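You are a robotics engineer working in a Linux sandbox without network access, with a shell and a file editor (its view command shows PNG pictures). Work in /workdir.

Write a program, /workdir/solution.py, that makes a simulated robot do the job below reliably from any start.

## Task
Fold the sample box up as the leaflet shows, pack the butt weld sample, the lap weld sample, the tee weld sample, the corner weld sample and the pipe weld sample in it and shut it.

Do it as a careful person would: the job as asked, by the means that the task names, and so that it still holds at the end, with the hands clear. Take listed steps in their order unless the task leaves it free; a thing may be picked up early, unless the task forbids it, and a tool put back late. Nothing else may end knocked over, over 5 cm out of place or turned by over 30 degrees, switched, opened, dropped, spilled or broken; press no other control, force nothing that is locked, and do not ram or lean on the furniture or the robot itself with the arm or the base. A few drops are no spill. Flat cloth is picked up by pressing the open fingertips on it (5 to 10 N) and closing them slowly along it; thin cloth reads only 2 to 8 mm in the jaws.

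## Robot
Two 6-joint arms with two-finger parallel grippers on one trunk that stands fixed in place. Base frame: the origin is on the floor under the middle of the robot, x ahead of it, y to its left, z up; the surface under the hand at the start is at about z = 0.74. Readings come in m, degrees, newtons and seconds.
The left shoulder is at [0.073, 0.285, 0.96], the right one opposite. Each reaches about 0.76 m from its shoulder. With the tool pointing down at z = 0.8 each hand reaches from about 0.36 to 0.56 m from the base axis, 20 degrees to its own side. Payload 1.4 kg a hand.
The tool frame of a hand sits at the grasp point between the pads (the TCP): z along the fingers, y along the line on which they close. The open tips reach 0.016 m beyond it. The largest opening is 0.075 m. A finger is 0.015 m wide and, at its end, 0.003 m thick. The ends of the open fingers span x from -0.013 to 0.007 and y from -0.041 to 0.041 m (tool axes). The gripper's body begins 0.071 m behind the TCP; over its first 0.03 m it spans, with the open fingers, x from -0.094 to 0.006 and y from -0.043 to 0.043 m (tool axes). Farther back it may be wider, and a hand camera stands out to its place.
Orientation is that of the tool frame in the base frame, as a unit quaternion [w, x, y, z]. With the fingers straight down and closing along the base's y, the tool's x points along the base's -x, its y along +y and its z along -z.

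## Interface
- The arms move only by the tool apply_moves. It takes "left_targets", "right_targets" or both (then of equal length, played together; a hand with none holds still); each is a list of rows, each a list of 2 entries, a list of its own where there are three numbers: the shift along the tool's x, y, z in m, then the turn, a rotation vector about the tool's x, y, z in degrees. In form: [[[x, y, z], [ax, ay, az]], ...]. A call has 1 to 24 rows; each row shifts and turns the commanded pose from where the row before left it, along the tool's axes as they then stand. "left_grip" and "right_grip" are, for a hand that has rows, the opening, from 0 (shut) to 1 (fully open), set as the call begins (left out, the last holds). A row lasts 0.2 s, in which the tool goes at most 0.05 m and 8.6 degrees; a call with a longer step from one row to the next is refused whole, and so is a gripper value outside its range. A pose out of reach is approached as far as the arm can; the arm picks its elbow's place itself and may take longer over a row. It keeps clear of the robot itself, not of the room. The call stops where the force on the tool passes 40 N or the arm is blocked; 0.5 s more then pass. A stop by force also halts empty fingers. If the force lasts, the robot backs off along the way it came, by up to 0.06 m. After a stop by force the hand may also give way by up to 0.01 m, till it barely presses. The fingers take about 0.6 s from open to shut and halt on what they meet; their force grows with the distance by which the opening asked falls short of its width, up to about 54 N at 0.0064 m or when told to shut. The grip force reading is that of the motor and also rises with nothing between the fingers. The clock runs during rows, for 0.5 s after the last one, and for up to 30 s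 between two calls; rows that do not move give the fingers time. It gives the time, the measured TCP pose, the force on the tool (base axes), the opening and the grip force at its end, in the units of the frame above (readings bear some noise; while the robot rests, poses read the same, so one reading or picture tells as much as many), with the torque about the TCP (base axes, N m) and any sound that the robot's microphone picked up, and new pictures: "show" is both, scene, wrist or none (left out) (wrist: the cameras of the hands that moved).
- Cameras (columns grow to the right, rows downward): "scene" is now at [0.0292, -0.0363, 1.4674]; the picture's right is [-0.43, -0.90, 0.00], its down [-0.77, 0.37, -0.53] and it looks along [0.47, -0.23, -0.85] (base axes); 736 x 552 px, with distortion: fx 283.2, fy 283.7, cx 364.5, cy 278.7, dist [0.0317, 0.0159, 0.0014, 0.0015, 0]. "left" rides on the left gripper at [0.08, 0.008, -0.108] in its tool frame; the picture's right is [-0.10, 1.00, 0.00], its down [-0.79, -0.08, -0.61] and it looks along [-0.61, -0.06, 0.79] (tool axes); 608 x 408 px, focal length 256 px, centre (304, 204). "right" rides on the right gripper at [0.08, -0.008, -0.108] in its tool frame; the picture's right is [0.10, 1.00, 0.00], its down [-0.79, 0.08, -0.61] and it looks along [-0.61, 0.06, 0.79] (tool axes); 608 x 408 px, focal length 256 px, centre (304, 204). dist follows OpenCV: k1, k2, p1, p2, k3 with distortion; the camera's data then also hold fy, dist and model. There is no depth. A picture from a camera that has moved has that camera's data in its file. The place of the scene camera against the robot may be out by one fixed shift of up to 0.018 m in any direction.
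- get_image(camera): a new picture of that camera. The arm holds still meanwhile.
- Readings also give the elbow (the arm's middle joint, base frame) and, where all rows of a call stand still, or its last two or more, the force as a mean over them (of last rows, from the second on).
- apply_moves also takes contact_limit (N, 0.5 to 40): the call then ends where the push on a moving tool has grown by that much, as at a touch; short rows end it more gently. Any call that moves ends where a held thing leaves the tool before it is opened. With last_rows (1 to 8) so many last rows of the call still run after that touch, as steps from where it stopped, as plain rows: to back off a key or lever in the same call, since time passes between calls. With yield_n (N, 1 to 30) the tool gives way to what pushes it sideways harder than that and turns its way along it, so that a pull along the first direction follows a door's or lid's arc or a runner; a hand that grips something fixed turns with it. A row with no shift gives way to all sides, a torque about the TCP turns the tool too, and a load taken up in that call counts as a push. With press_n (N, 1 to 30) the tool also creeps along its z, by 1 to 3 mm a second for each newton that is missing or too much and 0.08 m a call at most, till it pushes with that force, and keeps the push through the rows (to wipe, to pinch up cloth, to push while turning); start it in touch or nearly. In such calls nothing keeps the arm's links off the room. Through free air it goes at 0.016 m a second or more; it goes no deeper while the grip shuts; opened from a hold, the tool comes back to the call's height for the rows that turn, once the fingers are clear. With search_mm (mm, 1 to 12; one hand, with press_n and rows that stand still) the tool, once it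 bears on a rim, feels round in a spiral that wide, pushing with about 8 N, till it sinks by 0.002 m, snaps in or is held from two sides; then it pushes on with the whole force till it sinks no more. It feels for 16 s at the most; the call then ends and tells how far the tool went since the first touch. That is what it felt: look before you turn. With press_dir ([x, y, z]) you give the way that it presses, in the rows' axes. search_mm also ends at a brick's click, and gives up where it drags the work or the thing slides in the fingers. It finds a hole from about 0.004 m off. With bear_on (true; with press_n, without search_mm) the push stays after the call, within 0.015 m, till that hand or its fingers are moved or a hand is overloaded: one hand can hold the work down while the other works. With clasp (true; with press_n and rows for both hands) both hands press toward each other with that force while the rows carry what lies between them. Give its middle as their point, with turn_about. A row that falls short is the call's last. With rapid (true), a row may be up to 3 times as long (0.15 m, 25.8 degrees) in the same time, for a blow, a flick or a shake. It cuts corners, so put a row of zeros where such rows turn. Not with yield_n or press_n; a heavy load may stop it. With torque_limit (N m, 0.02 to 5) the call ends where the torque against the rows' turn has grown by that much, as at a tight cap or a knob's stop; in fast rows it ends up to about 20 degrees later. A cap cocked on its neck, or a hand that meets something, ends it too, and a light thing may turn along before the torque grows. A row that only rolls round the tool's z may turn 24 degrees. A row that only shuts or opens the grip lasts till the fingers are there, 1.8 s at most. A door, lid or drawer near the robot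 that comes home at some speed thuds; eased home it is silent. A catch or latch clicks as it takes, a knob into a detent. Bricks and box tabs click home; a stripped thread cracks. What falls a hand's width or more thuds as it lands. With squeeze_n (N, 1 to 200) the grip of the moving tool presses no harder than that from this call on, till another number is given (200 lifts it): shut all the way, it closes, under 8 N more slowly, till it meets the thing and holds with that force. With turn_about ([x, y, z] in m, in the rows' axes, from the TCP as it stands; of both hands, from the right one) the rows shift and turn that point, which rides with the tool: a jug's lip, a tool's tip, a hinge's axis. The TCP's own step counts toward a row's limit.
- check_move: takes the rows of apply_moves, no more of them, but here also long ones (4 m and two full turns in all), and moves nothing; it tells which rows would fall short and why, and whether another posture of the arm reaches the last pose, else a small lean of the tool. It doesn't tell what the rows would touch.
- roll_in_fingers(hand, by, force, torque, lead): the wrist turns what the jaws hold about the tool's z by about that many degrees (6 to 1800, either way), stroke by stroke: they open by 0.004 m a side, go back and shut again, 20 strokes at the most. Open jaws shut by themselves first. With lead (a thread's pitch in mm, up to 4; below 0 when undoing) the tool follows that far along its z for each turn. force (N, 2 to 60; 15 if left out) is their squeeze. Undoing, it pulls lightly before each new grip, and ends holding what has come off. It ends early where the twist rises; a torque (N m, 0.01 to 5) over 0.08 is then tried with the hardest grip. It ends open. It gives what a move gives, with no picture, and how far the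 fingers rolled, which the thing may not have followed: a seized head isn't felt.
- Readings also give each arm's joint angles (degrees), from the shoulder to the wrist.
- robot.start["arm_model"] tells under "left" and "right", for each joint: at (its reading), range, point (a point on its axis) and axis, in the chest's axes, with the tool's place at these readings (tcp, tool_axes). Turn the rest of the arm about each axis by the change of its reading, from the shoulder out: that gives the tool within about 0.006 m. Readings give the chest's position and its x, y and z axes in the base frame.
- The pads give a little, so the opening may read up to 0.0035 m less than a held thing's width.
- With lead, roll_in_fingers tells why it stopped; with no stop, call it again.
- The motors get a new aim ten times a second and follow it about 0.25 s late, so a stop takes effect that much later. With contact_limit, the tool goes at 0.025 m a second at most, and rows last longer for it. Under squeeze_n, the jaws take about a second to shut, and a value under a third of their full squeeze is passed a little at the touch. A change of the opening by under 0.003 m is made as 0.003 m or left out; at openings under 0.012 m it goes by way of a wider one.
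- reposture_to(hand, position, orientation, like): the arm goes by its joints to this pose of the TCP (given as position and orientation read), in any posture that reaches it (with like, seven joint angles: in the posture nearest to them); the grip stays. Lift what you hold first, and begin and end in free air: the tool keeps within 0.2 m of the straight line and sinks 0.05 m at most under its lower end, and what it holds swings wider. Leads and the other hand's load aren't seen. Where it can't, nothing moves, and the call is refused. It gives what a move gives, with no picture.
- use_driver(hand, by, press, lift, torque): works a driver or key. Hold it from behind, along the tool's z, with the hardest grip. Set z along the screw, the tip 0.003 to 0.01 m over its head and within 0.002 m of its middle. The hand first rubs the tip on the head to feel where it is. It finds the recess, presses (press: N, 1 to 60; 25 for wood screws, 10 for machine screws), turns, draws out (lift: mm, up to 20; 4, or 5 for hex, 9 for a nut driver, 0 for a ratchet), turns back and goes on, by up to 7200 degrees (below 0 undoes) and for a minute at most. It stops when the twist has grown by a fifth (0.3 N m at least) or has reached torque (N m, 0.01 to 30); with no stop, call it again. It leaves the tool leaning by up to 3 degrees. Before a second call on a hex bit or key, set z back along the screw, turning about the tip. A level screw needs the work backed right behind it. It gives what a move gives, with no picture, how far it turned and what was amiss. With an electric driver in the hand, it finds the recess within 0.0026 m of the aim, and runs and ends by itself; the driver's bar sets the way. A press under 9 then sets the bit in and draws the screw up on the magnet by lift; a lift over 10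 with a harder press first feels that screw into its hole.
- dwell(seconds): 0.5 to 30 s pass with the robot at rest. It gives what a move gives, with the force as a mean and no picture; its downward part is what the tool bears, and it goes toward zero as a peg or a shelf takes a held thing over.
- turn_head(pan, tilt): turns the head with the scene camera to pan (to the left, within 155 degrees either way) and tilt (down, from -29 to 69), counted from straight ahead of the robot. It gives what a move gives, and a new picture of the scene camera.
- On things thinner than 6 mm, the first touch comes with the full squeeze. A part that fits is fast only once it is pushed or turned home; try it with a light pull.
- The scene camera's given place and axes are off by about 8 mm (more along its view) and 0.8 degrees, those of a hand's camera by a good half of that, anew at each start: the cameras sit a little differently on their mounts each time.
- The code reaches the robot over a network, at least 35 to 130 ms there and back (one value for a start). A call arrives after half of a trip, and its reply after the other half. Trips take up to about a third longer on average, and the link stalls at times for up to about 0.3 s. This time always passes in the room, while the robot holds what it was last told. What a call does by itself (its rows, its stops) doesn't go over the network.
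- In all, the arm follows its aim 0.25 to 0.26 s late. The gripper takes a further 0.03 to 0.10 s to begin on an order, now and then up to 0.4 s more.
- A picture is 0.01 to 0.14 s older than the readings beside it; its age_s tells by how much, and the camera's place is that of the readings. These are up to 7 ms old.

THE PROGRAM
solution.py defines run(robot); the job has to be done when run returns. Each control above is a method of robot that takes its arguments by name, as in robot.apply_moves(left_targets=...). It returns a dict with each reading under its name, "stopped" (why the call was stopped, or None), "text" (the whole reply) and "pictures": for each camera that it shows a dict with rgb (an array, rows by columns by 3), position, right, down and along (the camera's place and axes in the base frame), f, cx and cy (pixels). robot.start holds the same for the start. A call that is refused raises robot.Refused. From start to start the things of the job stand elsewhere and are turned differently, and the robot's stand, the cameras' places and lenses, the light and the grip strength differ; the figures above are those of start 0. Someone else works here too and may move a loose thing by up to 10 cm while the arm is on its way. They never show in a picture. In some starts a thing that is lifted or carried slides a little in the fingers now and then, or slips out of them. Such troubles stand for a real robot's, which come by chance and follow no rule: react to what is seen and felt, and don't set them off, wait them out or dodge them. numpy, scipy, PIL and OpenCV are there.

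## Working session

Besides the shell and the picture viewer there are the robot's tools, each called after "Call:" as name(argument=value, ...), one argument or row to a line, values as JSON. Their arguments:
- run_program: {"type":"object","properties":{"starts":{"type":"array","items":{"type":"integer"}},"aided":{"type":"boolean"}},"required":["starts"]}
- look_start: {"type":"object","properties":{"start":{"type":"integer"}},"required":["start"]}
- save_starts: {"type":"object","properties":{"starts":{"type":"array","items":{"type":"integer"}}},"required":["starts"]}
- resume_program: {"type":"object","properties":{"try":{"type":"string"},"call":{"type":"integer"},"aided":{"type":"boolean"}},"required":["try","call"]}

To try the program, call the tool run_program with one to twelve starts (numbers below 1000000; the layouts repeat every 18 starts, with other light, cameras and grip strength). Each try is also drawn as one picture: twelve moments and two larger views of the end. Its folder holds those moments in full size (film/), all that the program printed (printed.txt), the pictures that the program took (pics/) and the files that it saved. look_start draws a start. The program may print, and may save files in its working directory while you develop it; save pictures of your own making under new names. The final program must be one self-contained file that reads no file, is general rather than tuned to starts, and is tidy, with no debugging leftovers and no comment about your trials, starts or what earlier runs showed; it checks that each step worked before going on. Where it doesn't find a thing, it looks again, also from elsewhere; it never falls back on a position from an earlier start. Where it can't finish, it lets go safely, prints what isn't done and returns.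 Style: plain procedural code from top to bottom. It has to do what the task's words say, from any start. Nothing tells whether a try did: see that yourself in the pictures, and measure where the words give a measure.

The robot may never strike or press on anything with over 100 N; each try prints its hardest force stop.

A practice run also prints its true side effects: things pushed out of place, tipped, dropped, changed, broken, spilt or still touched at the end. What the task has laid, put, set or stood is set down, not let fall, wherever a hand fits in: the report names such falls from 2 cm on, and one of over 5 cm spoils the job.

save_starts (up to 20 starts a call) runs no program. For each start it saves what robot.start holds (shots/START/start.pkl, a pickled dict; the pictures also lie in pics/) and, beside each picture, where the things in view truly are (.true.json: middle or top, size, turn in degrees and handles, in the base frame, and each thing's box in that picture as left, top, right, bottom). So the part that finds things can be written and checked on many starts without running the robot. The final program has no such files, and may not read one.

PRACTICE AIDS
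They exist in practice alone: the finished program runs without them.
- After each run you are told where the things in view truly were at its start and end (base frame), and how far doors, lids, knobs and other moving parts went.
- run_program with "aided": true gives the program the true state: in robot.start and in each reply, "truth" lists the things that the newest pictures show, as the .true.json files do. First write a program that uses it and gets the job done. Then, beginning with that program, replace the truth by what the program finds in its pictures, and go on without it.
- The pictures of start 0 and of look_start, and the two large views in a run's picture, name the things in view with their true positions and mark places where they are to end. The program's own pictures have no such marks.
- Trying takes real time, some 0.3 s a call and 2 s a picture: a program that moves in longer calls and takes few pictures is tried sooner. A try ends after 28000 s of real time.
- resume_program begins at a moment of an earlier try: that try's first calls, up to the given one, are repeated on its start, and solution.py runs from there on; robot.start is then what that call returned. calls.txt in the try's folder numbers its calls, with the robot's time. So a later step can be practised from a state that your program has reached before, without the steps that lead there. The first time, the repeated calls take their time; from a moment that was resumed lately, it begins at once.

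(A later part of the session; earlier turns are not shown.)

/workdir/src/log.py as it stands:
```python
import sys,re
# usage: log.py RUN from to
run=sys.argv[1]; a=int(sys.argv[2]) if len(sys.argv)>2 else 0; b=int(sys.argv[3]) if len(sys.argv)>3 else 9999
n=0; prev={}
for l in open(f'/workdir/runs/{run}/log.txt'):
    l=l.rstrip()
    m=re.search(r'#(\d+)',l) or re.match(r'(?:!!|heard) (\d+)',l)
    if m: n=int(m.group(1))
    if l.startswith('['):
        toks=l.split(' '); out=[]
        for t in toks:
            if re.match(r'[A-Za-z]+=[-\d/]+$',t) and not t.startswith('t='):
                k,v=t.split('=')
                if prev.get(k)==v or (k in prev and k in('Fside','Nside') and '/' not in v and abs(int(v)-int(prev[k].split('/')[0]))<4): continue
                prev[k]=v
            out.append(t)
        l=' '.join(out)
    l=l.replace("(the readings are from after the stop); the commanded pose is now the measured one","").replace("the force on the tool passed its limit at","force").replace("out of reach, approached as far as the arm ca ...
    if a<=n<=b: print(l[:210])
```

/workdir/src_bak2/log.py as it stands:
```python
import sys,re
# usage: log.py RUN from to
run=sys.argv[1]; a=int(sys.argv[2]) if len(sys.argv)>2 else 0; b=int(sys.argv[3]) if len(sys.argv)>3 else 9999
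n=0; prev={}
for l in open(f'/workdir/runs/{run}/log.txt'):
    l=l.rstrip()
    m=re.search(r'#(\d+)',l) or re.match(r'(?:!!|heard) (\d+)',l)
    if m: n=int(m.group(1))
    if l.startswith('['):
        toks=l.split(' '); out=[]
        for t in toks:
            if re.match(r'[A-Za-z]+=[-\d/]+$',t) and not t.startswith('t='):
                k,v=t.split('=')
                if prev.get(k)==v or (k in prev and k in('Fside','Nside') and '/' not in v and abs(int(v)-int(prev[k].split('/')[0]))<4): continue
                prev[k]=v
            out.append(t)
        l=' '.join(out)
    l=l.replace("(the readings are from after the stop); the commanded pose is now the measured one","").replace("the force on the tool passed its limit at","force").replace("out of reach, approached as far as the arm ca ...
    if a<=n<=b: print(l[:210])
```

```bash
cd /workdir/src; cat d_see.py e_calibrate.py dev.py
```

```text
# The cut edges of each panel on the flat blank (mm), with the card to their left.
CUTS = {
    "front wall": [[(92.2, 76), (92.2, 126)], [(-92.2, 126), (-92.2, 76)]],
    "back wall": [[(92.2, -126), (92.2, -76)], [(-92.2, -76), (-92.2, -126)]],
    "inner wall": [[(88, 137), (88, 181)], [(-88, 181), (-88, 137)], [(30, 183), (-30, 183)], [(65, 185.2), (36, 185.2)], [(-36, 185.2), (-65, 185.2)]],
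    "flap": [[(-82, -269), (-70, -309.3), (70, -309.3), (82, -269)]]}
for name, (parent, point, out, corners) in PANELS.items():
    if name.startswith(("far", "near")):
        line = corners[1:3] if "side" in name else corners + corners[:1] if "ear" in name[4:] else corners
        line = line[1:] if "ear" in name[4:] else line
        CUTS[name] = [line if cv2.contourArea(np.float32(corners), True) > 0 else line[::-1]]
SLOTS = [[(35, 66.4), (66, 66.4)], [(-35, 66.4), (-66, 66.4)]]
CUT, FOLD, SLOT, RIM, BAND = range(5)


def list_marks():
    """Points every 6 mm along all cuts, creases and slots: their panel, place, way across the line, and kind."""
    lines = [(name, line, CUT) for name in CUTS for line in CUTS[name]] + [("base", line, SLOT) for line in SLOTS]
    for name, (parent, point, out, corners) in PANELS.items():
        if parent:
            lines.append((name, [c for c in corners if abs(np.dot(np.subtract(c, point), out)) < 0.1], FOLD))
    marks = []
    for name, line, kind in lines:
        line = np.column_stack([np.array(line) / 1000, np.full(len(line), CARD / 2)])
        for a, b in zip(line, line[1:]):
            n = max(1, int(np.linalg.norm(b - a) / 0.006))
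            marks += [(list(PANELS).index(name), a + (b - a) * s, np.cross(unit(b - a), UP), kind) for s in (np.arange(n) + 0.5) / n]
    return [np.array(column) for column in zip(*marks)]


MARK_PANEL, MARK_POINT, MARK_ACROSS, MARK_KIND = list_marks()
PARENT = np.array([list(PANELS).index(parent or "base") for parent, *_ in PANELS.values()])


def stance(frame, angles):
    """Turn and shift of every panel in the base frame."""
    R, t = (np.array(column) for column in zip(*(folded(name, angles) for name in PANELS)))
    return frame[1] @ R, frame[0] + t @ frame[1].T


def placed(panels, panel, points):
    return np.einsum("nij,nj->ni", panels[0][panel], points) + panels[1][panel]


def marks_in_view(eye, frame, angles):
    """The marks that no panel hides from the eye: panel, place on the flat blank, way along, look, and width (m)."""
    R, t = panels = stance(frame, angles)
    P = placed(panels, MARK_PANEL, MARK_POINT)
    sight = eye - P
    e = sight / np.linalg.norm(sight, axis=1)[:, None]
    across, face, parent_face = np.einsum("nij,nj->ni", R[MARK_PANEL], MARK_ACROSS), R[MARK_PANEL, :, 2], R[PARENT[MARK_PANEL], :, 2]
    inner, facing = (face * e).sum(1), (across * e).sum(1)
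    bend = np.array([angles.get(name, 0) for name in PANELS])[MARK_PANEL]
    look = np.select([(MARK_KIND == CUT) & (facing < 0.2), (MARK_KIND == FOLD) & (abs(bend) < 25)], [RIM, BAND], MARK_KIND)
    seen = np.where((look == BAND) | (look == SLOT), inner > 0.25, True)
    seen &= (look != BAND) | ~np.isin(MARK_PANEL, [list(PANELS).index(n) for n in ("wall top", "inner wall")])
    for k, (_, _, _, corners) in enumerate(PANELS.values()):
        start, way = (P - t[k]) @ R[k], sight @ R[k]
        s = (CARD / 2 - start[:, 2]) / np.where(abs(way[:, 2]) < 1e-9, 1e-9, way[:, 2])
        hit, corners = 1000 * (start + s[:, None] * way)[:, None, :2], np.array(corners, float)
        sides = np.roll(corners, -1, 0) - corners
        turns = sides[:, 0] * (hit - corners)[..., 1] - sides[:, 1] * (hit - corners)[..., 0]
        seen &= ~(((turns > 0).all(1) | (turns < 0).all(1)) & (s > 0.004) & (s < 1))
    lift = np.where(look == CUT, 0, np.sign(inner))[:, None] * face + (look == FOLD)[:, None] * np.sign((parent_face * e).sum(1))[:, None] * parent_face
    points = MARK_POINT + np.einsum("nji,nj->ni", R[MARK_PANEL], lift) * CARD / 2
    width = np.choose(look, [CARD * facing, 0, 0.003 * abs(inner), 0, 0.005 * np.sqrt(1 - np.minimum(facing ** 2, 1))])
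    return MARK_PANEL[seen], points[seen], np.cross(UP, MARK_ACROSS)[seen], look[seen], width[seen]


def prepare(picture):
    """Add the picture's log brightness, its tint (0 for grey, 0.42 for card, 0.53 for wood) and a mask of all other things."""
    if "log" not in picture:
        rgb = cv2.GaussianBlur(picture["rgb"].astype(np.float32), (0, 0), 0.8) + 4
        tint = np.log(rgb[..., 0] / rgb[..., 2])
        tint -= np.median(tint[tint < 0.33])
        other = cv2.morphologyEx(((tint < 0.22) | (tint > 0.9)).astype(np.uint8), cv2.MORPH_OPEN, np.ones((7, 7)))
        picture.update(log=np.log(picture["rgb"].astype(np.float32).mean(2) + 8), tint=tint, hidden=cv2.dilate(other, np.ones((5, 5))).astype(np.float32))
    return picture


def likeness(look, slope, curve):
    """How much a slope and a curvature of the log brightness resemble a mark of this look; below zero where they don't."""
    dark, edge = np.maximum(curve, 0), abs(slope)
    return np.select([look == CUT, look == SLOT, look == BAND, look == RIM],
                     [2 * np.tanh(dark / 0.1) - 0.5, 2 * np.tanh(dark / 0.1) - 0.5, np.tanh(curve / 0.02) - 0.2, np.tanh((edge / 0.03) ** 2) - 0.3],
                     0.5 * np.tanh((edge / 0.03) ** 2) - 0.2)


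def scan_marks(cam, frame, angles, reach, only=None):
    """Rate the picture across each visible mark, up to reach (m) to either side."""
    panel, points, along, look, width = marks_in_view(cam["position"], frame, angles)
    panels = stance(frame, angles)
    P = placed(panels, panel, points)
    depth = (P - cam["position"]) @ cam["along"]
    pixels = project(cam, P)
    tangent = project(cam, placed(panels, panel, points + 0.0016 * along)) - pixels
    outward = project(cam, placed(panels, panel, points + 0.0016 * np.cross(along, UP))) - pixels
    length, scale = np.linalg.norm(tangent, axis=1), cam["f"] / np.maximum(depth, 0.01)
    keep = (depth > 0.05) & (pixels > 0).all(1) & (pixels < cam["log"].shape[::-1]).all(1) & (length > 0.0005 * scale)
    if only is not None:
        keep &= np.isin(panel, [list(PANELS).index(name) for name in only])
    panel, points, look, width, pixels, tangent, outward, length, scale = (a[keep] for a in (panel, points, look, width, pixels, tangent, outward, length, scale))
    normals = tangent[:, ::-1] * [1, -1] / length[:, None]
    normals *= np.where((normals * outward).sum(1) < 0, -1, 1)[:, None]
    step = np.maximum(0.4, 0.25 * width * scale)
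    n = int(min(np.max(reach * scale / step, initial=0), 120)) + 8
    grid = pixels[:, None, None] + (normals * step[:, None])[:, None, None] * np.arange(-n, n + 1)[:, None, None] + tangent[:, None, None] * np.arange(-2, 3)[:, None]
    light, tint = (map_coordinates(cam[key], [grid[..., 1], grid[..., 0]], order=1, mode="nearest").mean(2) for key in ("log", "tint"))
    hidden = map_coordinates(cam["hidden"], [grid[..., 2, 1], grid[..., 2, 0]], order=0, cval=1)
    rating = likeness(look[:, None], 2 * gaussian_filter1d(light, 2, axis=1, order=1), 4 * gaussian_filter1d(light - light[:, n:n + 1], 2, axis=1, order=2))
    rating += 0.7 * (look == RIM)[:, None] * np.tanh(np.maximum(gaussian_filter1d(tint, 2, axis=1, order=1), 0) ** 2 / 0.009 ** 2)
    rating[gaussian_filter1d(hidden, 2, axis=1) > 0.1] = 0
    return dict(panel=panel, points=points, look=look, pixels=pixels, normals=normals, step=step, scale=scale, rating=rating,
                offsets=np.arange(-n, n + 1) * step[:, None], clear=hidden[:, n] == 0)


def best_matches(scan, reach):
    """For each mark the best place within about reach (m): panel, point, pixel, the pixel's normal and a weight."""
    rating, window = scan["rating"], np.maximum(reach * scan["scale"], 1.2)[:, None]
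    best = (rating * np.exp(-0.5 * (scan["offsets"] / window) ** 2) * (abs(scan["offsets"]) < 1.5 * window)).argmax(1).clip(1, rating.shape[1] - 2)
    rows = np.arange(len(best))
    before, peak, after = (rating[rows, best + k] for k in (-1, 0, 1))
    offset = scan["offsets"][rows, best] + scan["step"] * np.clip(0.5 * (before - after) / np.minimum(before - 2 * peak + after, -1e-6), -1, 1)
    good = (peak > 0.15) & scan["clear"]
    return [a[good] for a in (scan["panel"], scan["points"], scan["pixels"] + scan["normals"] * offset[:, None], scan["normals"], peak)]


def misses(cam, panels, match):
    return ((project(cam, placed(panels, match[0], match[1])) - match[2]) * match[3]).sum(1)


def softened(cam, panels, match, scale=1):
    miss = misses(cam, panels, match) / scale
    return np.sqrt(match[4]) * np.sign(miss) * np.sqrt(np.log1p(miss ** 2))


def nudged(frame, x):
    """The frame shifted by x[:3] (m) and turned by x[3:6] (deg)."""
    return frame[0] + x[:3], cv2.Rodrigues(np.radians(x[3:6]))[0] @ frame[1]


def slide_to_fit(cam, frame, angles, shift, turn, only=None):
    """Try all shifts and turns on the table up to these, and give the frame that suits the picture best."""
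    scan = scan_marks(cam, frame, angles, 1.4 * shift + 0.002 * turn, only)
    P = placed(stance(frame, angles), scan["panel"], scan["points"])
    moves = [[0.001, 0, 0], [0, 0.001, 0], np.cross(UP, P - frame[0]) * np.radians(1)]
    rates = np.array([((project(cam, P + move) - scan["pixels"]) * scan["normals"]).sum(1) / scan["step"] for move in moves], np.float32)
    rating = gaussian_filter1d(maximum_filter1d(scan["rating"], 5, axis=1), 1.5, axis=1)
    rating = np.pad(rating, [(0, 0), (1, 1)]).astype(np.float32)
    shifts, turns = np.arange(-1000 * shift, 1000 * shift + 0.1, 1.5), np.arange(-turn, turn + 0.1, 1)
    trials = np.stack(np.meshgrid(shifts, shifts, turns), -1).reshape(-1, 3).astype(np.float32)
    scores = np.concatenate([rating[np.arange(len(P)), np.clip(np.rint(part @ rates).astype(int) + rating.shape[1] // 2, 0, rating.shape[1] - 1)].sum(1)
                             for part in np.array_split(trials, 20)])
    x, y, yaw = trials[np.argmax(scores - 3 * ((trials / [1000 * shift, 1000 * shift, turn]) ** 2).sum(1))]
    return nudged(frame, np.array([x / 1000, y / 1000, 0, 0, 0, yaw]))


def carried_by(name):
    """The panel and all that hang on it."""
    return [name] + [n for child in PANELS if PANELS[child][0] == name for n in carried_by(child)]


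def swing_to_fit(cam, frame, angles, options):
    """The angles, changed by that one of these options which suits the picture best."""
    def score(trial):
        scan = scan_marks(cam, frame, trial, 0.003)
        near = np.exp(-0.5 * (scan["offsets"] / np.maximum(0.0025 * scan["scale"], 1.2)[:, None]) ** 2)
        return ((gaussian_filter1d(scan["rating"], 2, axis=0) + 0.5) * near - 0.5).max(1)[scan["clear"]].sum() if len(near) else 0
    return max(({**angles, **option} for option in options), key=score)


def span(name, low, high):
    return [{name: bend} for bend in np.arange(low, high + 0.1, 2.5)]


def refine(cam, frame, angles, spread, free, reaches):
    """Fit the frame and the free angles to the marks. Gives both, the spread of all that was fitted, and the last match."""
    spread = np.r_[spread, np.full(len(free), 6.0)]
    x = np.zeros(len(spread))

    def state(x):
        return nudged(frame, x), {**angles, **{name: angles.get(name, 0) + d for name, d in zip(free, x[6:])}}

    for reach in reaches:
        match = best_matches(scan_marks(cam, *state(x), 1.5 * reach), reach)
        x, doubt = solve(lambda y: softened(cam, stance(*state(y)), match, max(1, 300 * reach)), x, spread, 1e-3)
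    return *state(x), doubt, match


def agreement(cam, frame, angles, only=None):
    """The sum of the ratings right on the marks, and their mean."""
    scan = scan_marks(cam, frame, angles, 0.002, only)
    rating = np.where(abs(scan["offsets"]) <= np.maximum(0.001 * scan["scale"], 0.9)[:, None], scan["rating"], -1).max(1, initial=-1)[scan["clear"]]
    return rating.sum(), rating.sum() / (len(rating) + 5)


CELL, CORNER, CELLS = 0.003, np.array([-0.15, -0.9]), (400, 540)


def from_above(cam, image, z=TABLE):
    """The image laid out on a level plane: rows along x, columns along y."""
    cells = CORNER + CELL * np.indices(CELLS).reshape(2, -1).T
    pixels = project(cam, np.column_stack([cells, np.full(len(cells), z)])).reshape(*CELLS, 2).astype(np.float32)
    return cv2.remap(image, pixels, None, cv2.INTER_LINEAR)


def silhouette(eye, frame, angles):
    """What the box hides of the table from the eye, as a square of cells about the box's origin."""
    mask = np.zeros((241, 241), np.float32)
    for name in PANELS:
        P = frame[0] + outline(name, angles) @ frame[1].T
        P = eye + (P - eye) * (eye[2] - TABLE) / (eye[2] - P[:, 2:])
        cv2.fillPoly(mask, [np.int32(16 * (120 + (P - frame[0])[:, 1::-1] / CELL))], 1, shift=4)
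    return mask


def search_table(cam, angles):
    """The frame at which the box's dull silhouette stands out best from the wood."""
    tint, seen = from_above(cam, cam["tint"]), (from_above(cam, 1 - cam["hidden"]) > 0.99).astype(np.float32)
    local = cv2.GaussianBlur(tint * seen, (0, 0), 8) / (cv2.GaussianBlur(seen, (0, 0), 8) + 1e-3)
    contrast = np.clip(tint - local, -0.05, 0.05) * seen
    found = []
    for yaw in np.arange(-75, 76, 2.5):
        mask = silhouette(cam["position"], frame_of((0.33, 0.1, yaw)), angles)
        score = cv2.matchTemplate(contrast, cv2.GaussianBlur(mask, (0, 0), 5) - cv2.GaussianBlur(mask, (0, 0), 1), cv2.TM_CCORR)
        cell = np.unravel_index(score.argmax(), score.shape)
        found.append((score.max(), *(CORNER + CELL * (np.array(cell) + 120)), yaw))
    return frame_of(max(found)[1:])


# Poses from which each hand views the flat blank: the tip (mm from the blank's middle), the fingers' lean and the camera's side.
SURVEY = {
    "left": [((0, 40, 190), (0, 0), (-1, 0)), ((0, 130, 100), (0, 0), (-1, 0)), ((0, 0, 100), (0, 0), (-1, 0)),
             ((-30, -50, 100), (0, -0.3), (-1, 0)), ((100, 0, 60), (0.1, 0), (0, 1)), ((100, 0, 60), (0.6, 0), (0, 1)),
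             ((-60, 0, 60), (0, 0), (0, 1)), ((-70, 0, 60), (-0.5, -0.4), (0, 1)), ((0, 50, 60), (0, -0.6), (0, 1)),
             ((0, 50, 60), (0, -0.6), (-1, 0)), ((50, 100, 60), (0, 0), (-1, -0.6)), ((50, 0, 60), (0.6, 0), (-1, 0))],
    "right": [((0, -130, 190), (0, 0), (-1, 0)), ((0, -250, 100), (0, 0), (-1, 0)), ((0, -150, 100), (0, 0), (-1, 0)),
              ((-20, -50, 100), (0, 0.3), (-1, 0)), ((80, -200, 70), (0, 0), (0, -1)), ((100, -200, 70), (0.6, 0), (0, -1)),
              ((-50, -200, 70), (0, 0), (0, -1)), ((-50, -200, 70), (-0.3, 0.4), (0, -1)), ((0, -100, 70), (0, 0.6), (0, -1)),
              ((0, -60, 70), (0, 0.6), (-1, 0)), ((20, -220, 70), (0, 0), (-1, 0.2)), ((50, -200, 70), (0.6, 0), (-1, 0))]}


def match_blank(cam, first):
    """The marks of the flat blank in a picture whose camera's place is known only roughly, or None."""
    frame = search_table(cam, {}) if first else slide_to_fit(cam, S["frame"], {}, 0.018, 4)
    frame, _, _, match = refine(cam, frame, {}, [0.02, 0.02, 0.015, 4, 4, 4], [], (0.012, 0.008)[:2 * first] + (0.006, 0.004, 0.003, 0.002, 0.0015))
    strength, mean = agreement(cam, frame, {})
    return match if strength > 50 and mean > 0.4 else None


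def fingertip_pixels(hand, replies):
    """The open fingertips in the tool's frame, and where they show in the median of these pictures."""
    light = np.median([np.exp(r["pictures"][hand]["log"]) for r in replies], axis=0).astype(np.float32)
    cam = camera_on(hand, replies[0]["pictures"][hand], np.zeros(3), np.eye(3), ARM_USUAL)
    width = np.mean([r[hand + "_width"] for r in replies])
    tips = np.array([[0.005, side * (width / 2 + 0.0015), 0.016] for side in (-1, 1)])
    pixels = []
    for x, y in project(cam, tips).round().astype(int):
        patch = cv2.resize(light[y - 22:y + 32, x - 22:x + 22], None, fx=4, fy=4, interpolation=cv2.INTER_CUBIC)
        patch = cv2.GaussianBlur(patch, (0, 0), 2)
        labels = cv2.connectedComponents((patch < (np.median(patch[:20]) + np.percentile(patch[-30:], 15)) / 2).astype(np.uint8))[1]
        finger = labels == np.bincount(labels[-1][labels[-1] > 0], minlength=2).argmax()
        top = np.argmax(finger.sum(1) >= 8)
        pixels.append([x - 22.4 + np.nonzero(finger[top + 4:top + 16])[1].mean() / 4, y - 22.5 + top / 4])
    return tips, np.array(pixels)


def fit_arms(views, tips, guess):
    """Fit the errors of the arms that have views, and the blank's place, which the scene camera put at guess."""
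    spread = np.r_[0.01, 0.01, 0.6, np.tile(ARM_SPREAD, len(views))]

    def residuals(x):
        panels, parts = stance(frame_of(guess + x[:3]), {}), []
        for hand, errors in zip(views, ARM_USUAL + x[3:].reshape(-1, 21)):
            parts += [0.2 * softened(hand_camera(hand, r, errors), panels, match) for r, match in views[hand]]
            if hand in tips:
                cam = camera_on(hand, views[hand][0][0]["pictures"][hand], np.zeros(3), np.eye(3), errors)
                parts.append((project(cam, tips[hand][0]) - tips[hand][1]).ravel() / 0.5)
        return np.concatenate(parts)

    x = np.concatenate([place_of(S["frame"]) - guess] + [S["errors"][hand] - ARM_USUAL for hand in views])
    x = solve(residuals, x, spread, 1e-5)[0]
    S["errors"].update(zip(views, ARM_USUAL + x[3:].reshape(-1, 21)))
    S["frame"] = frame_of(guess + x[:3])


def scene_camera():
    """A picture of the scene camera, with its place corrected."""
    cam, (R, t) = prepare(ask("get_image", camera="scene")["pictures"]["scene"]), S["scene_fix"]
    return dict(cam, position=R @ cam["position"] + t, **{key: R @ cam[key] for key in ("right", "down", "along")})


def box_in_scene(cam, loose=1.0, option={}):
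    """The box's frame as the scene camera sees it, or None; loose scales how far the camera's height and tilt may be out."""
    angles = {**S["angles"], **option}
    frame = slide_to_fit(cam, search_table(cam, angles), angles, 0.009, 2)
    frame = refine(cam, frame, angles, [0.02, 0.02, 0.012 * loose, 0.8 * loose, 0.8 * loose, 2], [], (0.005, 0.003, 0.002))[0]
    return frame if agreement(cam, frame, angles)[1] > 0.3 else None


def survey(hand, guess):
    """View the flat blank from many postures, fitting the arm's errors on the way. Gives the replies that showed it well."""
    views, S["frame"] = [], frame_of(guess)
    for tip, lean, side in SURVEY[hand]:
        R = axes([*lean, -1], [*side, 0])
        aim = np.array([0.32, min(guess[1], 0.16), TABLE]) + np.array(tip) / 1000 - R @ TIP, R
        r = go(**{hand: aim}, grips={hand: 1}, show="wrist", rest=3)
        prepare(r["pictures"][hand])
        match = match_blank(hand_camera(hand, r), not views)
        if match is not None:
            views.append((r, match))
            fit_arms({hand: views}, {}, guess)
    go(**{hand: [(aim[0] + 0.08 * UP, DOWN), PARK[hand]]})
    if len(views) < 8:
        raise RuntimeError("the blank was not seen well enough")
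    return [(r, best_matches(scan_marks(hand_camera(hand, r), S["frame"], {}, 0.003), 0.0015)) for r, _ in views]


def calibrate():
    """Use the flat blank as a gauge for both arms and all three cameras."""
    before = box_in_scene(scene_camera())
    if before is None:
        raise RuntimeError("the blank was not found")
    views = {hand: survey(hand, place_of(before)) for hand in HANDS}
    after = box_in_scene(scene_camera())
    if after is None or (abs(place_of(after) - place_of(before)) > [0.004, 0.004, 1]).any():
        raise RuntimeError("the blank moved while it was measured")
    fit_arms(views, {hand: fingertip_pixels(hand, [r for r, _ in views[hand]]) for hand in HANDS}, place_of(after))
    turn = S["frame"][1] @ after[1].T
    S["scene_fix"] = turn, S["frame"][0] - turn @ after[0]


import pickle, os, sys, io, traceback


class Tape:
    def __init__(self, robot, resume):
        self.robot, self.Refused, self.n, self.old = robot, robot.Refused, 0, []
        self.start = robot.start
        if resume:
            self.out, sys.stdout = sys.stdout, io.StringIO()
            self.start, old = pickle.load(open(f"/workdir/runs/{resume[0]}/tape.pkl", "rb"))
            self.old = old[:resume[1]]
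        self.calls = []

    def __getattr__(self, name):
        def call(**k):
            self.n += 1
            if self.n <= len(self.old):
                was, r = self.old[self.n - 1]
                assert was == name, (self.n, was, name)
                if self.n == len(self.old):
                    sys.stdout = self.out
                    print("=========== resumed at", self.n)
            else:
                try:
                    r = getattr(self.robot, name)(**k)
                except self.Refused as e:
                    r = str(e)
            self.calls.append((name, r))
            if isinstance(r, str):
                print("!! refused", r[:150])
                raise self.Refused(r)
            if r.get("stopped") or "out of reach" in r["text"]:
                print("!!", self.n, r["stopped"], [l[:160] for l in r["text"].split("\n") if "out of reach" in l])
            if r.get("heard"):
                print("heard", self.n, r["heard"])
            if r.get("truth"):
                TRUTH.update({short(t["name"]): dict(t, call=self.n) for t in r["truth"]})
            r = dict(r)
            if r.get("pictures"):
                r["pictures"] = {k: dict(c) for k, c in r["pictures"].items()}
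            return r
        return call


TRUTH = {}


def short(name):
    return name.replace("sample box ", "").replace("left", "far").replace("right", "near").replace("lid flap", "flap").replace("lid wing", "wing").replace(" weld sample", "")


def true_place():
    t = TRUTH["sample box"]
    yaw = t["yaw"] % 360 - 180
    if "lid" in TRUTH and TRUTH["lid"]["call"] == t["call"] and abs(TRUTH.get("back wall", {}).get("now", 9)) < 3:
        d = np.array(TRUTH["lid"]["centre"]) - t["centre"]
        yaw += ((np.degrees(np.arctan2(d[1], d[0])) + 90 - yaw + 180) % 360 - 180) * 0.7
    return np.array([t["centre"][0], t["centre"][1], yaw])


def abbr(n):
    return n.replace('far ', 'F').replace('near ', 'N').replace(' wall', 'W').replace('front ear', 'fe').replace('back ear', 'be').replace('wall ', '')


def state(tag, hands=()):
    r = S["last"]
    out = f"[{tag}] #{S['robot'].n} t={r['time_s']:.0f}"
    if "frame" in S:
        p = place_of(S["frame"])
        out += f" box=({1000 * p[0]:.0f},{1000 * p[1]:.0f},{p[2]:.1f})"
        if "sample box" in TRUTH:
            d = p - true_place()
            out += f" err=({1000 * d[0]:.0f},{1000 * d[1]:.0f},{d[2]:.1f})" + (f" TILT{TRUTH['sample box']['tilt']}" if TRUTH['sample box']['tilt'] > 1 else "")
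    for n in PANELS:
        a, t = S["angles"].get(n, 0), TRUTH.get(n, {}).get("now")
        if abs(a) > 2 or (t and abs(t) > 2):
            out += f" {abbr(n)}={a:.0f}" + (f"/{t:.0f}" if t is not None and abs(t - a) > 2.5 else "")
    for h in hands:
        o, B = S["frame"]
        p, R = true_pose(h)
        cp, cR, _ = S["aim"][h]
        out += f"\n      {h[0]} tip={np.round(B.T @ (p + R @ TIP - o) * 1000, 1)} aim={np.round(B.T @ (cp + cR @ TIP - o) * 1000)} rot={np.round(B.T @ np.degrees(Rot.from_matrix(R @ cR.T).as_rotvec()), 1)} F={np.round(B.T @ r[h + '_wrist_force'], 1)} w={r[h + '_width']} m={margin(h, cp, cR):.0f}"
    print(out)


def sample_text(s):
    out = f"{s['kind']}({1000 * s['foot'][0]:.0f},{1000 * s['foot'][1]:.0f},{1000 * s['foot'][2] - 740:.0f},y{s['yaw'] % 180:.0f},q{s['quality']:.2f})"
    known = [(apart(TRUTH[n]["centre"], s["foot"]), n) for n in SAMPLES if n in TRUTH]
    if known:
        d, n = min(known)
        out += f"~{n[:3] if n != s['kind'] else ''}{1000 * d:.0f}"
    return out


def show_samples():
    print("  samples", f"edge {S['table_edge']:.3f}", *map(sample_text, S["samples"]))


def spy(name, after):
    inner = globals().get(name)
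    if inner is None:
        return

    def outer(*a, **k):
        r = inner(*a, **k)
        after(r, *a, **k)
        return r
    globals()[name] = outer


def spy_agreement(r, cam, frame, angles, only=None):
    if only is None:
        S["q"] = r


spy("agreement", spy_agreement)
spy("see_box", lambda r, hand, *free: state(f"{hand[0]} {'ok' if r else 'BAD'} {S['q'][0]:.0f}/{S['q'][1]:.2f}"))
spy("pick", lambda r, sample: print(f"  pick #{S['robot'].n}", sample_text(sample), {k: round(float(v), 4) for k, v in S["hold"].items() if k != "foot"}))
spy("set_down", lambda r, foot, heading, tilt, height: print(f"  down #{S['robot'].n}", np.round(foot, 3), round(heading), round(tilt)))
spy("check_contents", lambda r: print("  contents", len(S["packed"]), S.get("steel")))
spy("drag", lambda r, place: print("  dragged to", place))
spy("find_samples", lambda r: show_samples())
spy("calibrate", lambda r: state("cal"))
job = run


def run(robot):
    screen, sys.stdout = sys.stdout, open("log.txt", "w")
    tape = Tape(robot, RESUME)
    try:
        job(tape)
    except Exception:
        traceback.print_exc(file=sys.stdout)
    finally:
        if tape.n <= len(tape.old) and tape.old:
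            print(sys.stdout.getvalue()[-1500:], file=tape.out)
        sys.stdout.flush()
        print(open("log.txt").read().splitlines()[-1][:100], file=screen)
        pickle.dump((tape.start, tape.calls), open("tape.pkl", "wb"))
        pickle.dump({k: v for k, v in S.items() if k in ("errors", "scene_fix")}, open("cal.pkl", "wb"))


def restore(robot, run, **angles):
    begin(robot)
    S.update(pickle.load(open(f"/workdir/runs/{run}/cal.pkl", "rb")))
    for hand in HANDS:
        resync(hand)
        anchor(hand)
    park(*HANDS)
    robot.get_image(camera="scene")
    S["angles"] = {n: 89 for n in PANELS if n.endswith(("side", "ear", "wing"))}
    S["angles"].update({"front wall": 88, "wall top": 79, "inner wall": 100}, **angles)
    S["angles"].update({n: TRUTH[n]["now"] for n in PANELS if "now" in TRUTH.get(n, {})})
    S["frame"] = frame_of(true_place())
    S["table_edge"] = -0.43
```

```bash
cd /workdir/src; python3 t13.py 063_start21 340 369 lr "back wall" lid flap; cat t13.py
```

```text
340 t854.1 box 343,141,-4.0 back w=10 lid=4 | l inbox [-86. 213. 193.] F[-1.  0.  0.] w26 | r inbox [ -4. -64. 129.] F[ 1.  1. -0.] w61
341 t857.7 box 343,141,-4.0 flap=58 | l inbox [-86. 213. 193.] F[-0.  0.  0.] w26 | r inbox [ -37. -477.  193.] F[-0. -0. -1.] w61
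342 t861.0 box 343,141,-4.0 back w=10 lid=4 flap=58 | l inbox [-86. 213. 193.] F[ 1.  0. -1.] w26 | r inbox [ -90. -173.  167.] F[-0. -1. -1.] w61
343 t868.7 box 343,141,-4.0 lid=4 flap=58 | l inbox [-1. 88. 88.] F[-1. -0.  1.] w0 | r inbox [ -18. -300.   29.] F[-1.  0.  1.] w0
344 t869.8 box 343,141,-4.0 lid=4 flap=58 | l inbox [-6. 58. 66.] F[ 0. -1.  1.] w0 | r inbox [  -9. -299.   27.] F[ 0. -1.  2.] w0
345 t871.2 box 343,141,-4.0 lid=4 flap=58 | l inbox [-2. 56. 57.] F[-0.  1.  4.] w0 | r inbox [  -9. -299.   27.] F[-0. -0.  1.] w0
346 t872.6 box 343,141,-4.0 lid=4 flap=58 | l inbox [-2. 57. 56.] F[ 0.  0. 10.] w0 | r inbox [  -9. -299.   27.] F[ 0. -1.  2.] w0
347 t877.3 box 343,141,-4.0 lid=76 flap=58 | l inbox [-2. 57. 56.] F[ 1. -1.  9.] w0 | r inbox [  -5. -139.  121.] F[ 1. -1. -1.] w0
348 t880.0 box 346,188,-1.0 back w=12 lid=91 | l inbox [-12.  21.  39.] F[-0. -0.  0.] w0 | r inbox [ -12. -131.   78.] F[-1. -3.  2.] w72
349 t881.9 box 346,211,1.0 back w=12 lid=91 | l inbox [-12.  -1.  38.] F[0. 0. 1.] w0 | r inbox [ -14. -135.   68.] F[-1. -3.  1.] w72
350 t883.3 box 346,212,1.0 back w=13 lid=91 | l inbox [13. 33. 68.] F[-0.  0.  0.] w0 | r inbox [ -14. -136.   68.] F[-1. -3.  1.] w72
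351 t884.7 box 346,223,2.0 back w=13 lid=90 | l inbox [ 10.  26. 111.] F[ 1. -0. -0.] w0 | r inbox [ -15. -144.   58.] F[-1. -3. -1.] w72
352 t886.9 box 346,223,2.0 back w=13 lid=90 flap=58 | l inbox [  2.  -1. 110.] F[ 1.  1. -1.] w0 | r inbox [ -17. -147.   54.] F[-1. -4.  1.] w72
353 t888.3 box 346,223,2.0 back w=14 lid=90 flap=58 | l inbox [  2.  -1. 110.] F[ 1.  1. -0.] w0 | r inbox [ -18. -148.   53.] F[ 1. -1. -0.] w72
354 t889.7 box 346,223,2.0 back w=14 lid=88 flap=58 | l inbox [  2.  -1. 110.] F[1. 0. 0.] w0 | r inbox [ -20. -149.   54.] F[ 2. -0. -0.] w72
355 t891.1 box 346,223,2.0 back w=14 lid=86 flap=58 | l inbox [  2.  -1. 110.] F[ 2.  0. -1.] w0 | r inbox [ -20. -149.   55.] F[ 0. -1. -1.] w72
356 t893.0 box 346,223,2.0 back w=14 lid=86 flap=58 | l inbox [  1. -14. 105.] F[ 2.  0. -1.] w0 | r inbox [ -20. -149.   56.] F[ 1. -1. -0.] w72
357 t894.8 box 346,223,2.0 back w=14 lid=85 flap=58 | l inbox [ -3. -32.  97.] F[-0. -0.  1.] w0 | r inbox [ -20. -149.   56.] F[ 1. -0. -0.] w72
358 t896.5 box 346,223,2.0 back w=15 lid=85 flap=58 | l inbox [ -6. -44.  90.] F[ 0. -0.  0.] w0 | r inbox [ -20. -149.   56.] F[ 2. -1. -0.] w72
359 t898.4 box 346,223,2.0 back w=15 lid=86 flap=58 | l inbox [ -7. -46.  80.] F[-0.  0.  1.] w0 | r inbox [ -17. -144.   60.] F[-1. -2. -0.] w72
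360 t900.2 box 346,223,2.0 back w=15 lid=88 flap=58 | l inbox [ -7. -44.  71.] F[ 0. -1.  0.] w0 | r inbox [ -17. -145.   56.] F[-2. -2.  1.] w72
361 t901.6 box 346,225,2.0 back w=16 lid=89 flap=58 | l inbox [ -7. -42.  65.] F[0. 0. 1.] w0 | r inbox [ -23. -152.   41.] F[-2. -2.  1.] w72
362 t903.6 box 345,227,2.0 back w=12 lid=81 | l inbox [ -2. -39.  66.] F[-0. -0.  0.] w0 | r inbox [ -23. -167.   17.] F[-2. -4.  2.] w72
363 t905.9 box 345,229,2.0 back w=16 lid=70 | l inbox [  5. -15.  67.] F[-1. -1. -1.] w0 | r inbox [ -23. -168.   18.] F[-1. -3. -0.] w72
364 t908.1 box 345,230,2.0 back w=17 lid=69 flap=58 | l inbox [ -3. -50.  85.] F[ 2.  1. -1.] w0 | r inbox [ -23. -168.   19.] F[-0. -4. -2.] w72
365 t910.9 box 345,230,2.0 back w=18 lid=69 | l inbox [ -6. -45.  46.] F[-0. -0.  1.] w0 | r inbox [ -23. -167.   20.] F[ 0. -2. -1.] w72
366 t915.5 box 345,230,2.0 back w=20 lid=69 | l inbox [ -7. -45.  46.] F[-1.  1.  0.] w0 | r inbox [ -23. -166.   21.] F[-0. -3. -1.] w72
367 t917.4 box 345,231,2.0 back w=21 lid=66 flap=58 | l inbox [ -0. -50.  98.] F[ 1. -0.  0.] w0 | r inbox [ -16. -173.   86.] F[ 1.  1. -1.] w72
368 t920.6 box 345,231,2.0 | l inbox [-70. 124. 191.] F[ 0.  0. -2.] w0 | r inbox [ -95. -557.  193.] F[ 0.  0. -2.] w72
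369 t925.2 box 345,231,2.0 | l inbox [-72. 127. 192.] F[-0. -1. -2.] w0 | r inbox [ -97. -560.  194.] F[-0.  1. -1.] w72
exec(open('/workdir/src/w.py').read())
run=sys.argv[1]; S.update(pickle.load(open(f'/workdir/runs/{run}/cal.pkl','rb')))
st,calls=tape(run); hands=[h for h in HANDS if h[0] in sys.argv[4]]
for i in range(int(sys.argv[2]),int(sys.argv[3])+1):
    r=calls[i-1][1]; T=things(r)
    if 'sample box' in T: fr=true_frame(r)
    if 'left_width' not in r: continue
    o=f"{i} t{r['time_s']:.1f} box {1000*fr[0][0]:.0f},{1000*fr[0][1]:.0f},{(place_of(fr)[2]):.1f}"+''.join(f" {n[:6]}={T[n]['now']:.0f}" for n in sys.argv[5:] if n in T)
    for h in hands:
        p,R=true_pose(h,r); tip=p+R@TIP
        o+=f" | {h[0]} inbox {np.round(1000*fr[1].T@(tip-fr[0]),0)} F{np.round(r[h+'_wrist_force'],0)} w{1000*r[h+'_width']:.0f}"
    print(o)
```

```bash
cd /workdir/src; python3 t13.py 063_start10 165 192 l "front wall" "wall top" "inner wall"; python3 log.py 063_start10 150 260
```

```text
165 t450.0 box 355,135,0.0 front =39 wall t=1 inner =1 | l inbox [100.   1.  79.] F[ 0. -0.  1.] w30
166 t452.6 box 355,135,0.0 front =39 wall t=1 inner =1 | l inbox [ -1. 143. 119.] F[ 2. -1.  1.] w30
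167 t457.2 box 355,135,-0.2 front =39 wall t=1 inner =1 | l inbox [-10. 214.  99.] F[-2. -1. -1.] w50
168 t459.0 box 355,135,0.0 front =39 wall t=1 inner =1 | l inbox [ -8. 212. 101.] F[-2. -2. -0.] w50
169 t460.6 box 353,137,0.0 front =39 wall t=1 inner =1 | l inbox [ -6. 210. 101.] F[-2. -1.  1.] w50
170 t461.8 box 352,137,0.0 front =39 wall t=1 inner =1 | l inbox [ -4. 210. 101.] F[-2. -2.  0.] w50
171 t463.2 box 352,137,0.0 front =39 wall t=1 inner =1 | l inbox [-10. 172.  34.] F[ 2.  1. -1.] w50
172 t465.4 box 353,137,-0.4 front =81 wall t=4 inner =3 | l inbox [ -9. 102.  77.] F[ 1.  2. -1.] w50
173 t467.2 box 353,137,-0.7 front =90 wall t=8 inner =7 | l inbox [-8. 84. 79.] F[1. 3. 0.] w50
174 t469.0 box 353,137,-0.7 front =90 wall t=27 inner =13 | l inbox [-8. 72. 77.] F[-1.  3.  2.] w50
175 t470.8 box 353,137,-0.7 front =90 wall t=45 inner =20 | l inbox [-8. 64. 70.] F[-2.  2.  6.] w50
176 t472.5 box 353,137,-0.7 front =90 wall t=42 inner =51 | l inbox [-7. 61. 57.] F[-2.  1.  6.] w50
177 t473.9 box 353,137,-0.7 front =90 wall t=37 inner =78 | l inbox [-7. 66. 46.] F[-1. -2.  6.] w50
178 t475.3 box 353,137,-0.7 front =90 wall t=36 inner =92 | l inbox [-7. 71. 39.] F[-1. -1. 10.] w50
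179 t476.7 box 353,137,-0.7 front =89 wall t=39 inner =101 | l inbox [-7. 77. 34.] F[-1. -3. 12.] w50
180 t478.3 box 353,137,-0.7 front =89 wall t=42 inner =110 | l inbox [-7. 73. 21.] F[-1. -2.  6.] w50
181 t480.5 box 355,136,-1.1 front =91 wall t=56 inner =123 | l inbox [-6. 71. 19.] F[-0.  7.  6.] w10
182 t482.1 box 355,136,-1.1 front =91 wall t=57 inner =123 | l inbox [-5. 71. 19.] F[ 1. -3.  5.] w8
183 t484.1 box 355,137,-1.1 front =90 wall t=54 inner =122 | l inbox [-6. 70. 17.] F[ 1. -1. -0.] w11
184 t485.3 box 355,137,-1.1 front =90 wall t=55 inner =121 | l inbox [-6. 70. 17.] F[ 1.  1. -1.] w10
185 t486.7 box 356,139,-0.9 front =90 wall t=56 inner =121 | l inbox [-7. 70. 21.] F[ 1.  1. -4.] w10
186 t488.7 box 356,140,-0.7 front =90 wall t=58 inner =121 | l inbox [-6. 70. 21.] F[ 0. -1. -0.] w9
187 t491.1 box 352,139,0.2 front =90 wall t=60 inner =120 | l inbox [-6. 71. 15.] F[ 0. -1. 18.] w9
188 t492.9 box 352,139,0.2 front =90 wall t=60 inner =119 | l inbox [-6. 72. 14.] F[ 0.  0. 26.] w9
189 t495.3 box 352,139,0.2 front =90 wall t=60 inner =119 | l inbox [-5. 72. 17.] F[0. 0. 0.] w9
190 t496.7 box 352,139,0.2 front =90 wall t=57 inner =118 | l inbox [-5. 70. 17.] F[-0. -1. -0.] w12
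191 t498.1 box 353,140,0.0 front =90 wall t=57 inner =118 | l inbox [-6. 69. 22.] F[ 0.  1. -3.] w12
192 t500.4 box 354,140,-0.2 front =90 wall t=58 inner =121 | l inbox [-7. 70. 22.] F[-1. -0.  0.] w8
[l ok 191/0.48] #153 t=418 box=(334,136,0.3) err=(-4,-1,0.1) Fside=82 Nside=86/82 Nfe=89/84
[l ok 78/0.33] #166 t=453 box=(351,138,0.0) err=(-4,3,0.0) frontW=41 Nside=85/81 Nfe=89/83
!! 184 stopped in row 2 (left hand): the held thing left the tool []
[l ok 170/0.48] #209 t=532 box=(360,159,-0.7) err=(-4,-1,-0.2) frontW=52 top=56/34 innerW=46/70 Nfe=89/84
[l ok 126/0.40] #219 t=553 box=(354,142,-0.2) err=(-5,3,-0.2) Nside=87/82
  dragged to [0.355 0.135 0.   ]
[l ok 178/0.46] #247 t=604 box=(366,136,-2.6) err=(-6,-0,0.4) frontW=5/18 top=60/34 innerW=51/59 Ffe=84/78
```

```bash
cd /workdir/src; python3 log.py 063_start21 190 372 | cut -c1-220; ls ../runs/063_start21 ../runs/063_start21/film
```

```text
heard 203 click, click
[l ok 143/0.45] #212 t=532 box=(349,137,0.7) err=(-5,-9,0.7) frontW=89 top=80 innerW=100 Fside=86/89 Ffe=83/90 Nside=81/90 Nfe=89
[r ok 295/0.72] #226 t=566 box=(357,145,-7.8) err=(-2,-8,-0.8) backW=21/17 Ffe=89 Nside=89
[r ok 242/0.72] #236 t=594 box=(358,147,-6.9) err=(-2,-7,-0.9) backW=20 lid=0/3 flap=0/-4 Fwing=87
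[r ok 288/0.70] #239 t=601 box=(368,171,4.5) err=(-1,-7,-0.5)
[r ok 264/0.63] #249 t=632 box=(368,169,4.6) err=(-2,-7,-0.4) backW=19/16 lid=0/4 Nwing=86
[r ok 270/0.66] #252 t=637 box=(373,142,4.2) err=(-0,-8,-0.8)
[r ok 279/0.67] #261 t=662 box=(369,141,4.0) err=(-2,-8,0.0) backW=12/9 flap=58
[r ok 319/0.66] #268 t=676 box=(344,133,-4.1) err=(-2,-7,-0.1) backW=13/10
  pick #274 pipe(452,-256,10,y0,q0.75)~9 {'heading': 10.0, 'tilt': 20.0, 'width': 0.0325}
[r ok 192/0.70] #275 t=696 box=(344,133,-4.0) err=(-2,-7,-0.0)
  down #280 [0.395 0.15  0.743] 86 20
[r ok 114/0.42] #281 t=707 box=(340,119,-4.7) err=(-7,-21,-0.7) backW=13/11
  contents 1 None
  pick #286 butt(513,-158,0,y30,q0.97)~4 {'heading': 30.0, 'tilt': 20.0, 'width': 0.0278}
[r ok 193/0.75] #287 t=724 box=(346,133,-4.2) err=(-1,-7,-0.2)
  down #292 [0.296 0.157 0.743] 86 18
[r ok 195/0.65] #293 t=735 box=(344,132,-5.0) err=(1,-9,-1.0)
  contents 2 None
  pick #298 corner(589,-384,4,y150,q0.63)~8 {'heading': 330.0, 'tilt': 41.0, 'width': 0.027}
[r ok 192/0.65] #300 t=755 box=(341,133,-4.6) err=(-2,-8,-0.6)
  down #305 [0.39  0.093 0.743] 85 28
[r ok 190/0.65] #306 t=766 box=(343,132,-4.9) err=(0,-9,-0.9)
  contents 3 None
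!! 315 stopped in row 5 (right hand): the held thing left the tool []
  pick #317 corner(387,-379,3,y18,q0.57)~lap7 {'heading': 378.0, 'tilt': 4.0, 'width': 0.0156}
[r ok 178/0.68] #318 t=804 box=(341,134,-4.6) err=(-2,-7,-0.6)
  down #323 [0.29  0.102 0.743] 85 18
[r ok 163/0.55] #324 t=815 box=(343,132,-5.0) err=(0,-9,-1.0) backW=13/10 Nbe=83/70
  contents 4 None
  pick #332 tee(633,-305,0,y102,q0.98)~7 {'heading': 372.0, 'tilt': 20.0, 'width': 0.0497}
[r ok 146/0.64] #334 t=843 box=(342,133,-5.0) err=(-1,-8,-1.0)
  down #339 [0.344 0.153 0.743] 85 18
[r ok 158/0.57] #340 t=854 box=(344,132,-5.3) err=(1,-9,-1.3)
  contents 5 None
[r ok 279/0.63] #342 t=861 box=(342,134,-4.6) err=(-1,-7,-0.6) backW=12 lid=2 flap=56/58
[r BAD 53/0.22] #370 t=928 box=(342,134,-4.6) err=(-3,-97,-6.6) backW=88/21 lid=92/49 flap=86/58 Fbe=89/79 Nbe=89/79
[r BAD 19/0.22] #371 t=934 box=(342,134,-4.6) err=(-3,-97,-6.6)
[r BAD 59/0.27] #372 t=938 box=(342,134,-4.6) err=(-3,-97,-6.6)
shut the lid: the box is not where it was
../runs/063_start21:
cal.pkl
calls.txt
film
film.png
log.txt
pics
printed.txt
solution.py
tape.pkl

../runs/063_start21/film:
00_0s.png
01_47s.png
02_89s.png
03_143s.png
04_206s.png
05_290s.png
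06_458s.png
07_597s.png
08_740s.png
09_916s.png
10_1046s.png
11_1259s.png
```

```bash
cd /workdir/dev; python3 tp.py 063_start21 342r 340r 370r; cd ../src; python3 t13.py 063_start21 322 342 r "back wall" "near back ear" "far back ear" "near side" "near wing" "far wing" lid
```

```text
322 t811.5 box 343,141,-4.0 back w=10 near b=70 far ba=79 near s=89 | r inbox [-53. -45.   8.] F[-1. -1.  2.] w26
323 t813.1 box 343,141,-4.0 back w=10 near b=70 far ba=79 near s=89 | r inbox [-52. -42.  85.] F[ 0.  1. -1.] w26
324 t815.1 box 343,141,-4.0 back w=10 near b=70 far ba=79 near s=89 lid=4 | r inbox [ -3. -60. 133.] F[1. 1. 1.] w26
325 t821.0 box 343,141,-4.0 near s=89 far wi=87 | r inbox [ 294. -388.  137.] F[-2.  1. -0.] w75
326 t822.6 box 343,141,-4.0 near s=89 far wi=87 | r inbox [ 292. -391.   76.] F[2. 1. 0.] w75
327 t826.6 box 343,141,-4.0 near s=89 far wi=87 | r inbox [ 299. -434.   86.] F[-3.  0. -1.] w75
328 t828.5 box 343,141,-4.0 near s=89 far wi=87 | r inbox [ 289. -432.   79.] F[ 3.  0. -0.] w75
329 t830.3 box 343,141,-4.0 near s=89 far wi=87 | r inbox [ 302. -429.   39.] F[-3. -0. -0.] w75
330 t833.3 box 343,141,-4.0 near s=89 far wi=87 | r inbox [ 318. -424.    2.] F[-0. -0.  0.] w75
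331 t834.9 box 343,141,-4.0 near s=89 far wi=87 | r inbox [ 317. -424.    2.] F[-1. -1.  2.] w50
332 t836.5 box 343,141,-4.0 near s=89 far wi=87 | r inbox [ 313. -425.   19.] F[-1. -0. -2.] w50
333 t842.0 box 343,141,-4.0 back w=10 near b=70 far ba=79 near s=89 near w=87 lid=4 | r inbox [ -5. -63. 128.] F[-1. -2. -1.] w50
334 t843.0 box 343,141,-4.0 back w=10 near b=70 far ba=79 near s=89 lid=4 | r inbox [ -5. -63. 128.] F[-2. -2. -2.] w50
335 t845.2 box 343,141,-4.0 near b=70 far ba=79 near s=89 | r inbox [-1.  5. 71.] F[-2. -3. -1.] w50
336 t847.0 box 343,141,-4.0 near b=70 far ba=79 near s=89 | r inbox [-4.  6. 12.] F[ 0.  0. -2.] w50
337 t848.6 box 343,141,-4.0 near b=70 far ba=79 near s=89 | r inbox [-4.  8. 11.] F[ 1. -2.  7.] w50
338 t850.0 box 343,141,-4.0 near b=70 far ba=79 near s=89 | r inbox [-3.  9. 10.] F[-0. -0. -1.] w61
339 t851.6 box 343,141,-4.0 near b=70 far ba=79 near s=89 | r inbox [-2. 13. 81.] F[ 0. -0. -1.] w61
340 t854.1 box 343,141,-4.0 back w=10 near b=70 far ba=79 near s=89 lid=4 | r inbox [ -4. -64. 129.] F[ 1.  1. -0.] w61
341 t857.7 box 343,141,-4.0 near s=89 | r inbox [ -37. -477.  193.] F[-0. -0. -1.] w61
342 t861.0 box 343,141,-4.0 back w=10 near b=70 far ba=79 near s=89 near w=87 far wi=87 lid=4 | r inbox [ -90. -173.  167.] F[-0. -1. -1.] w61
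```

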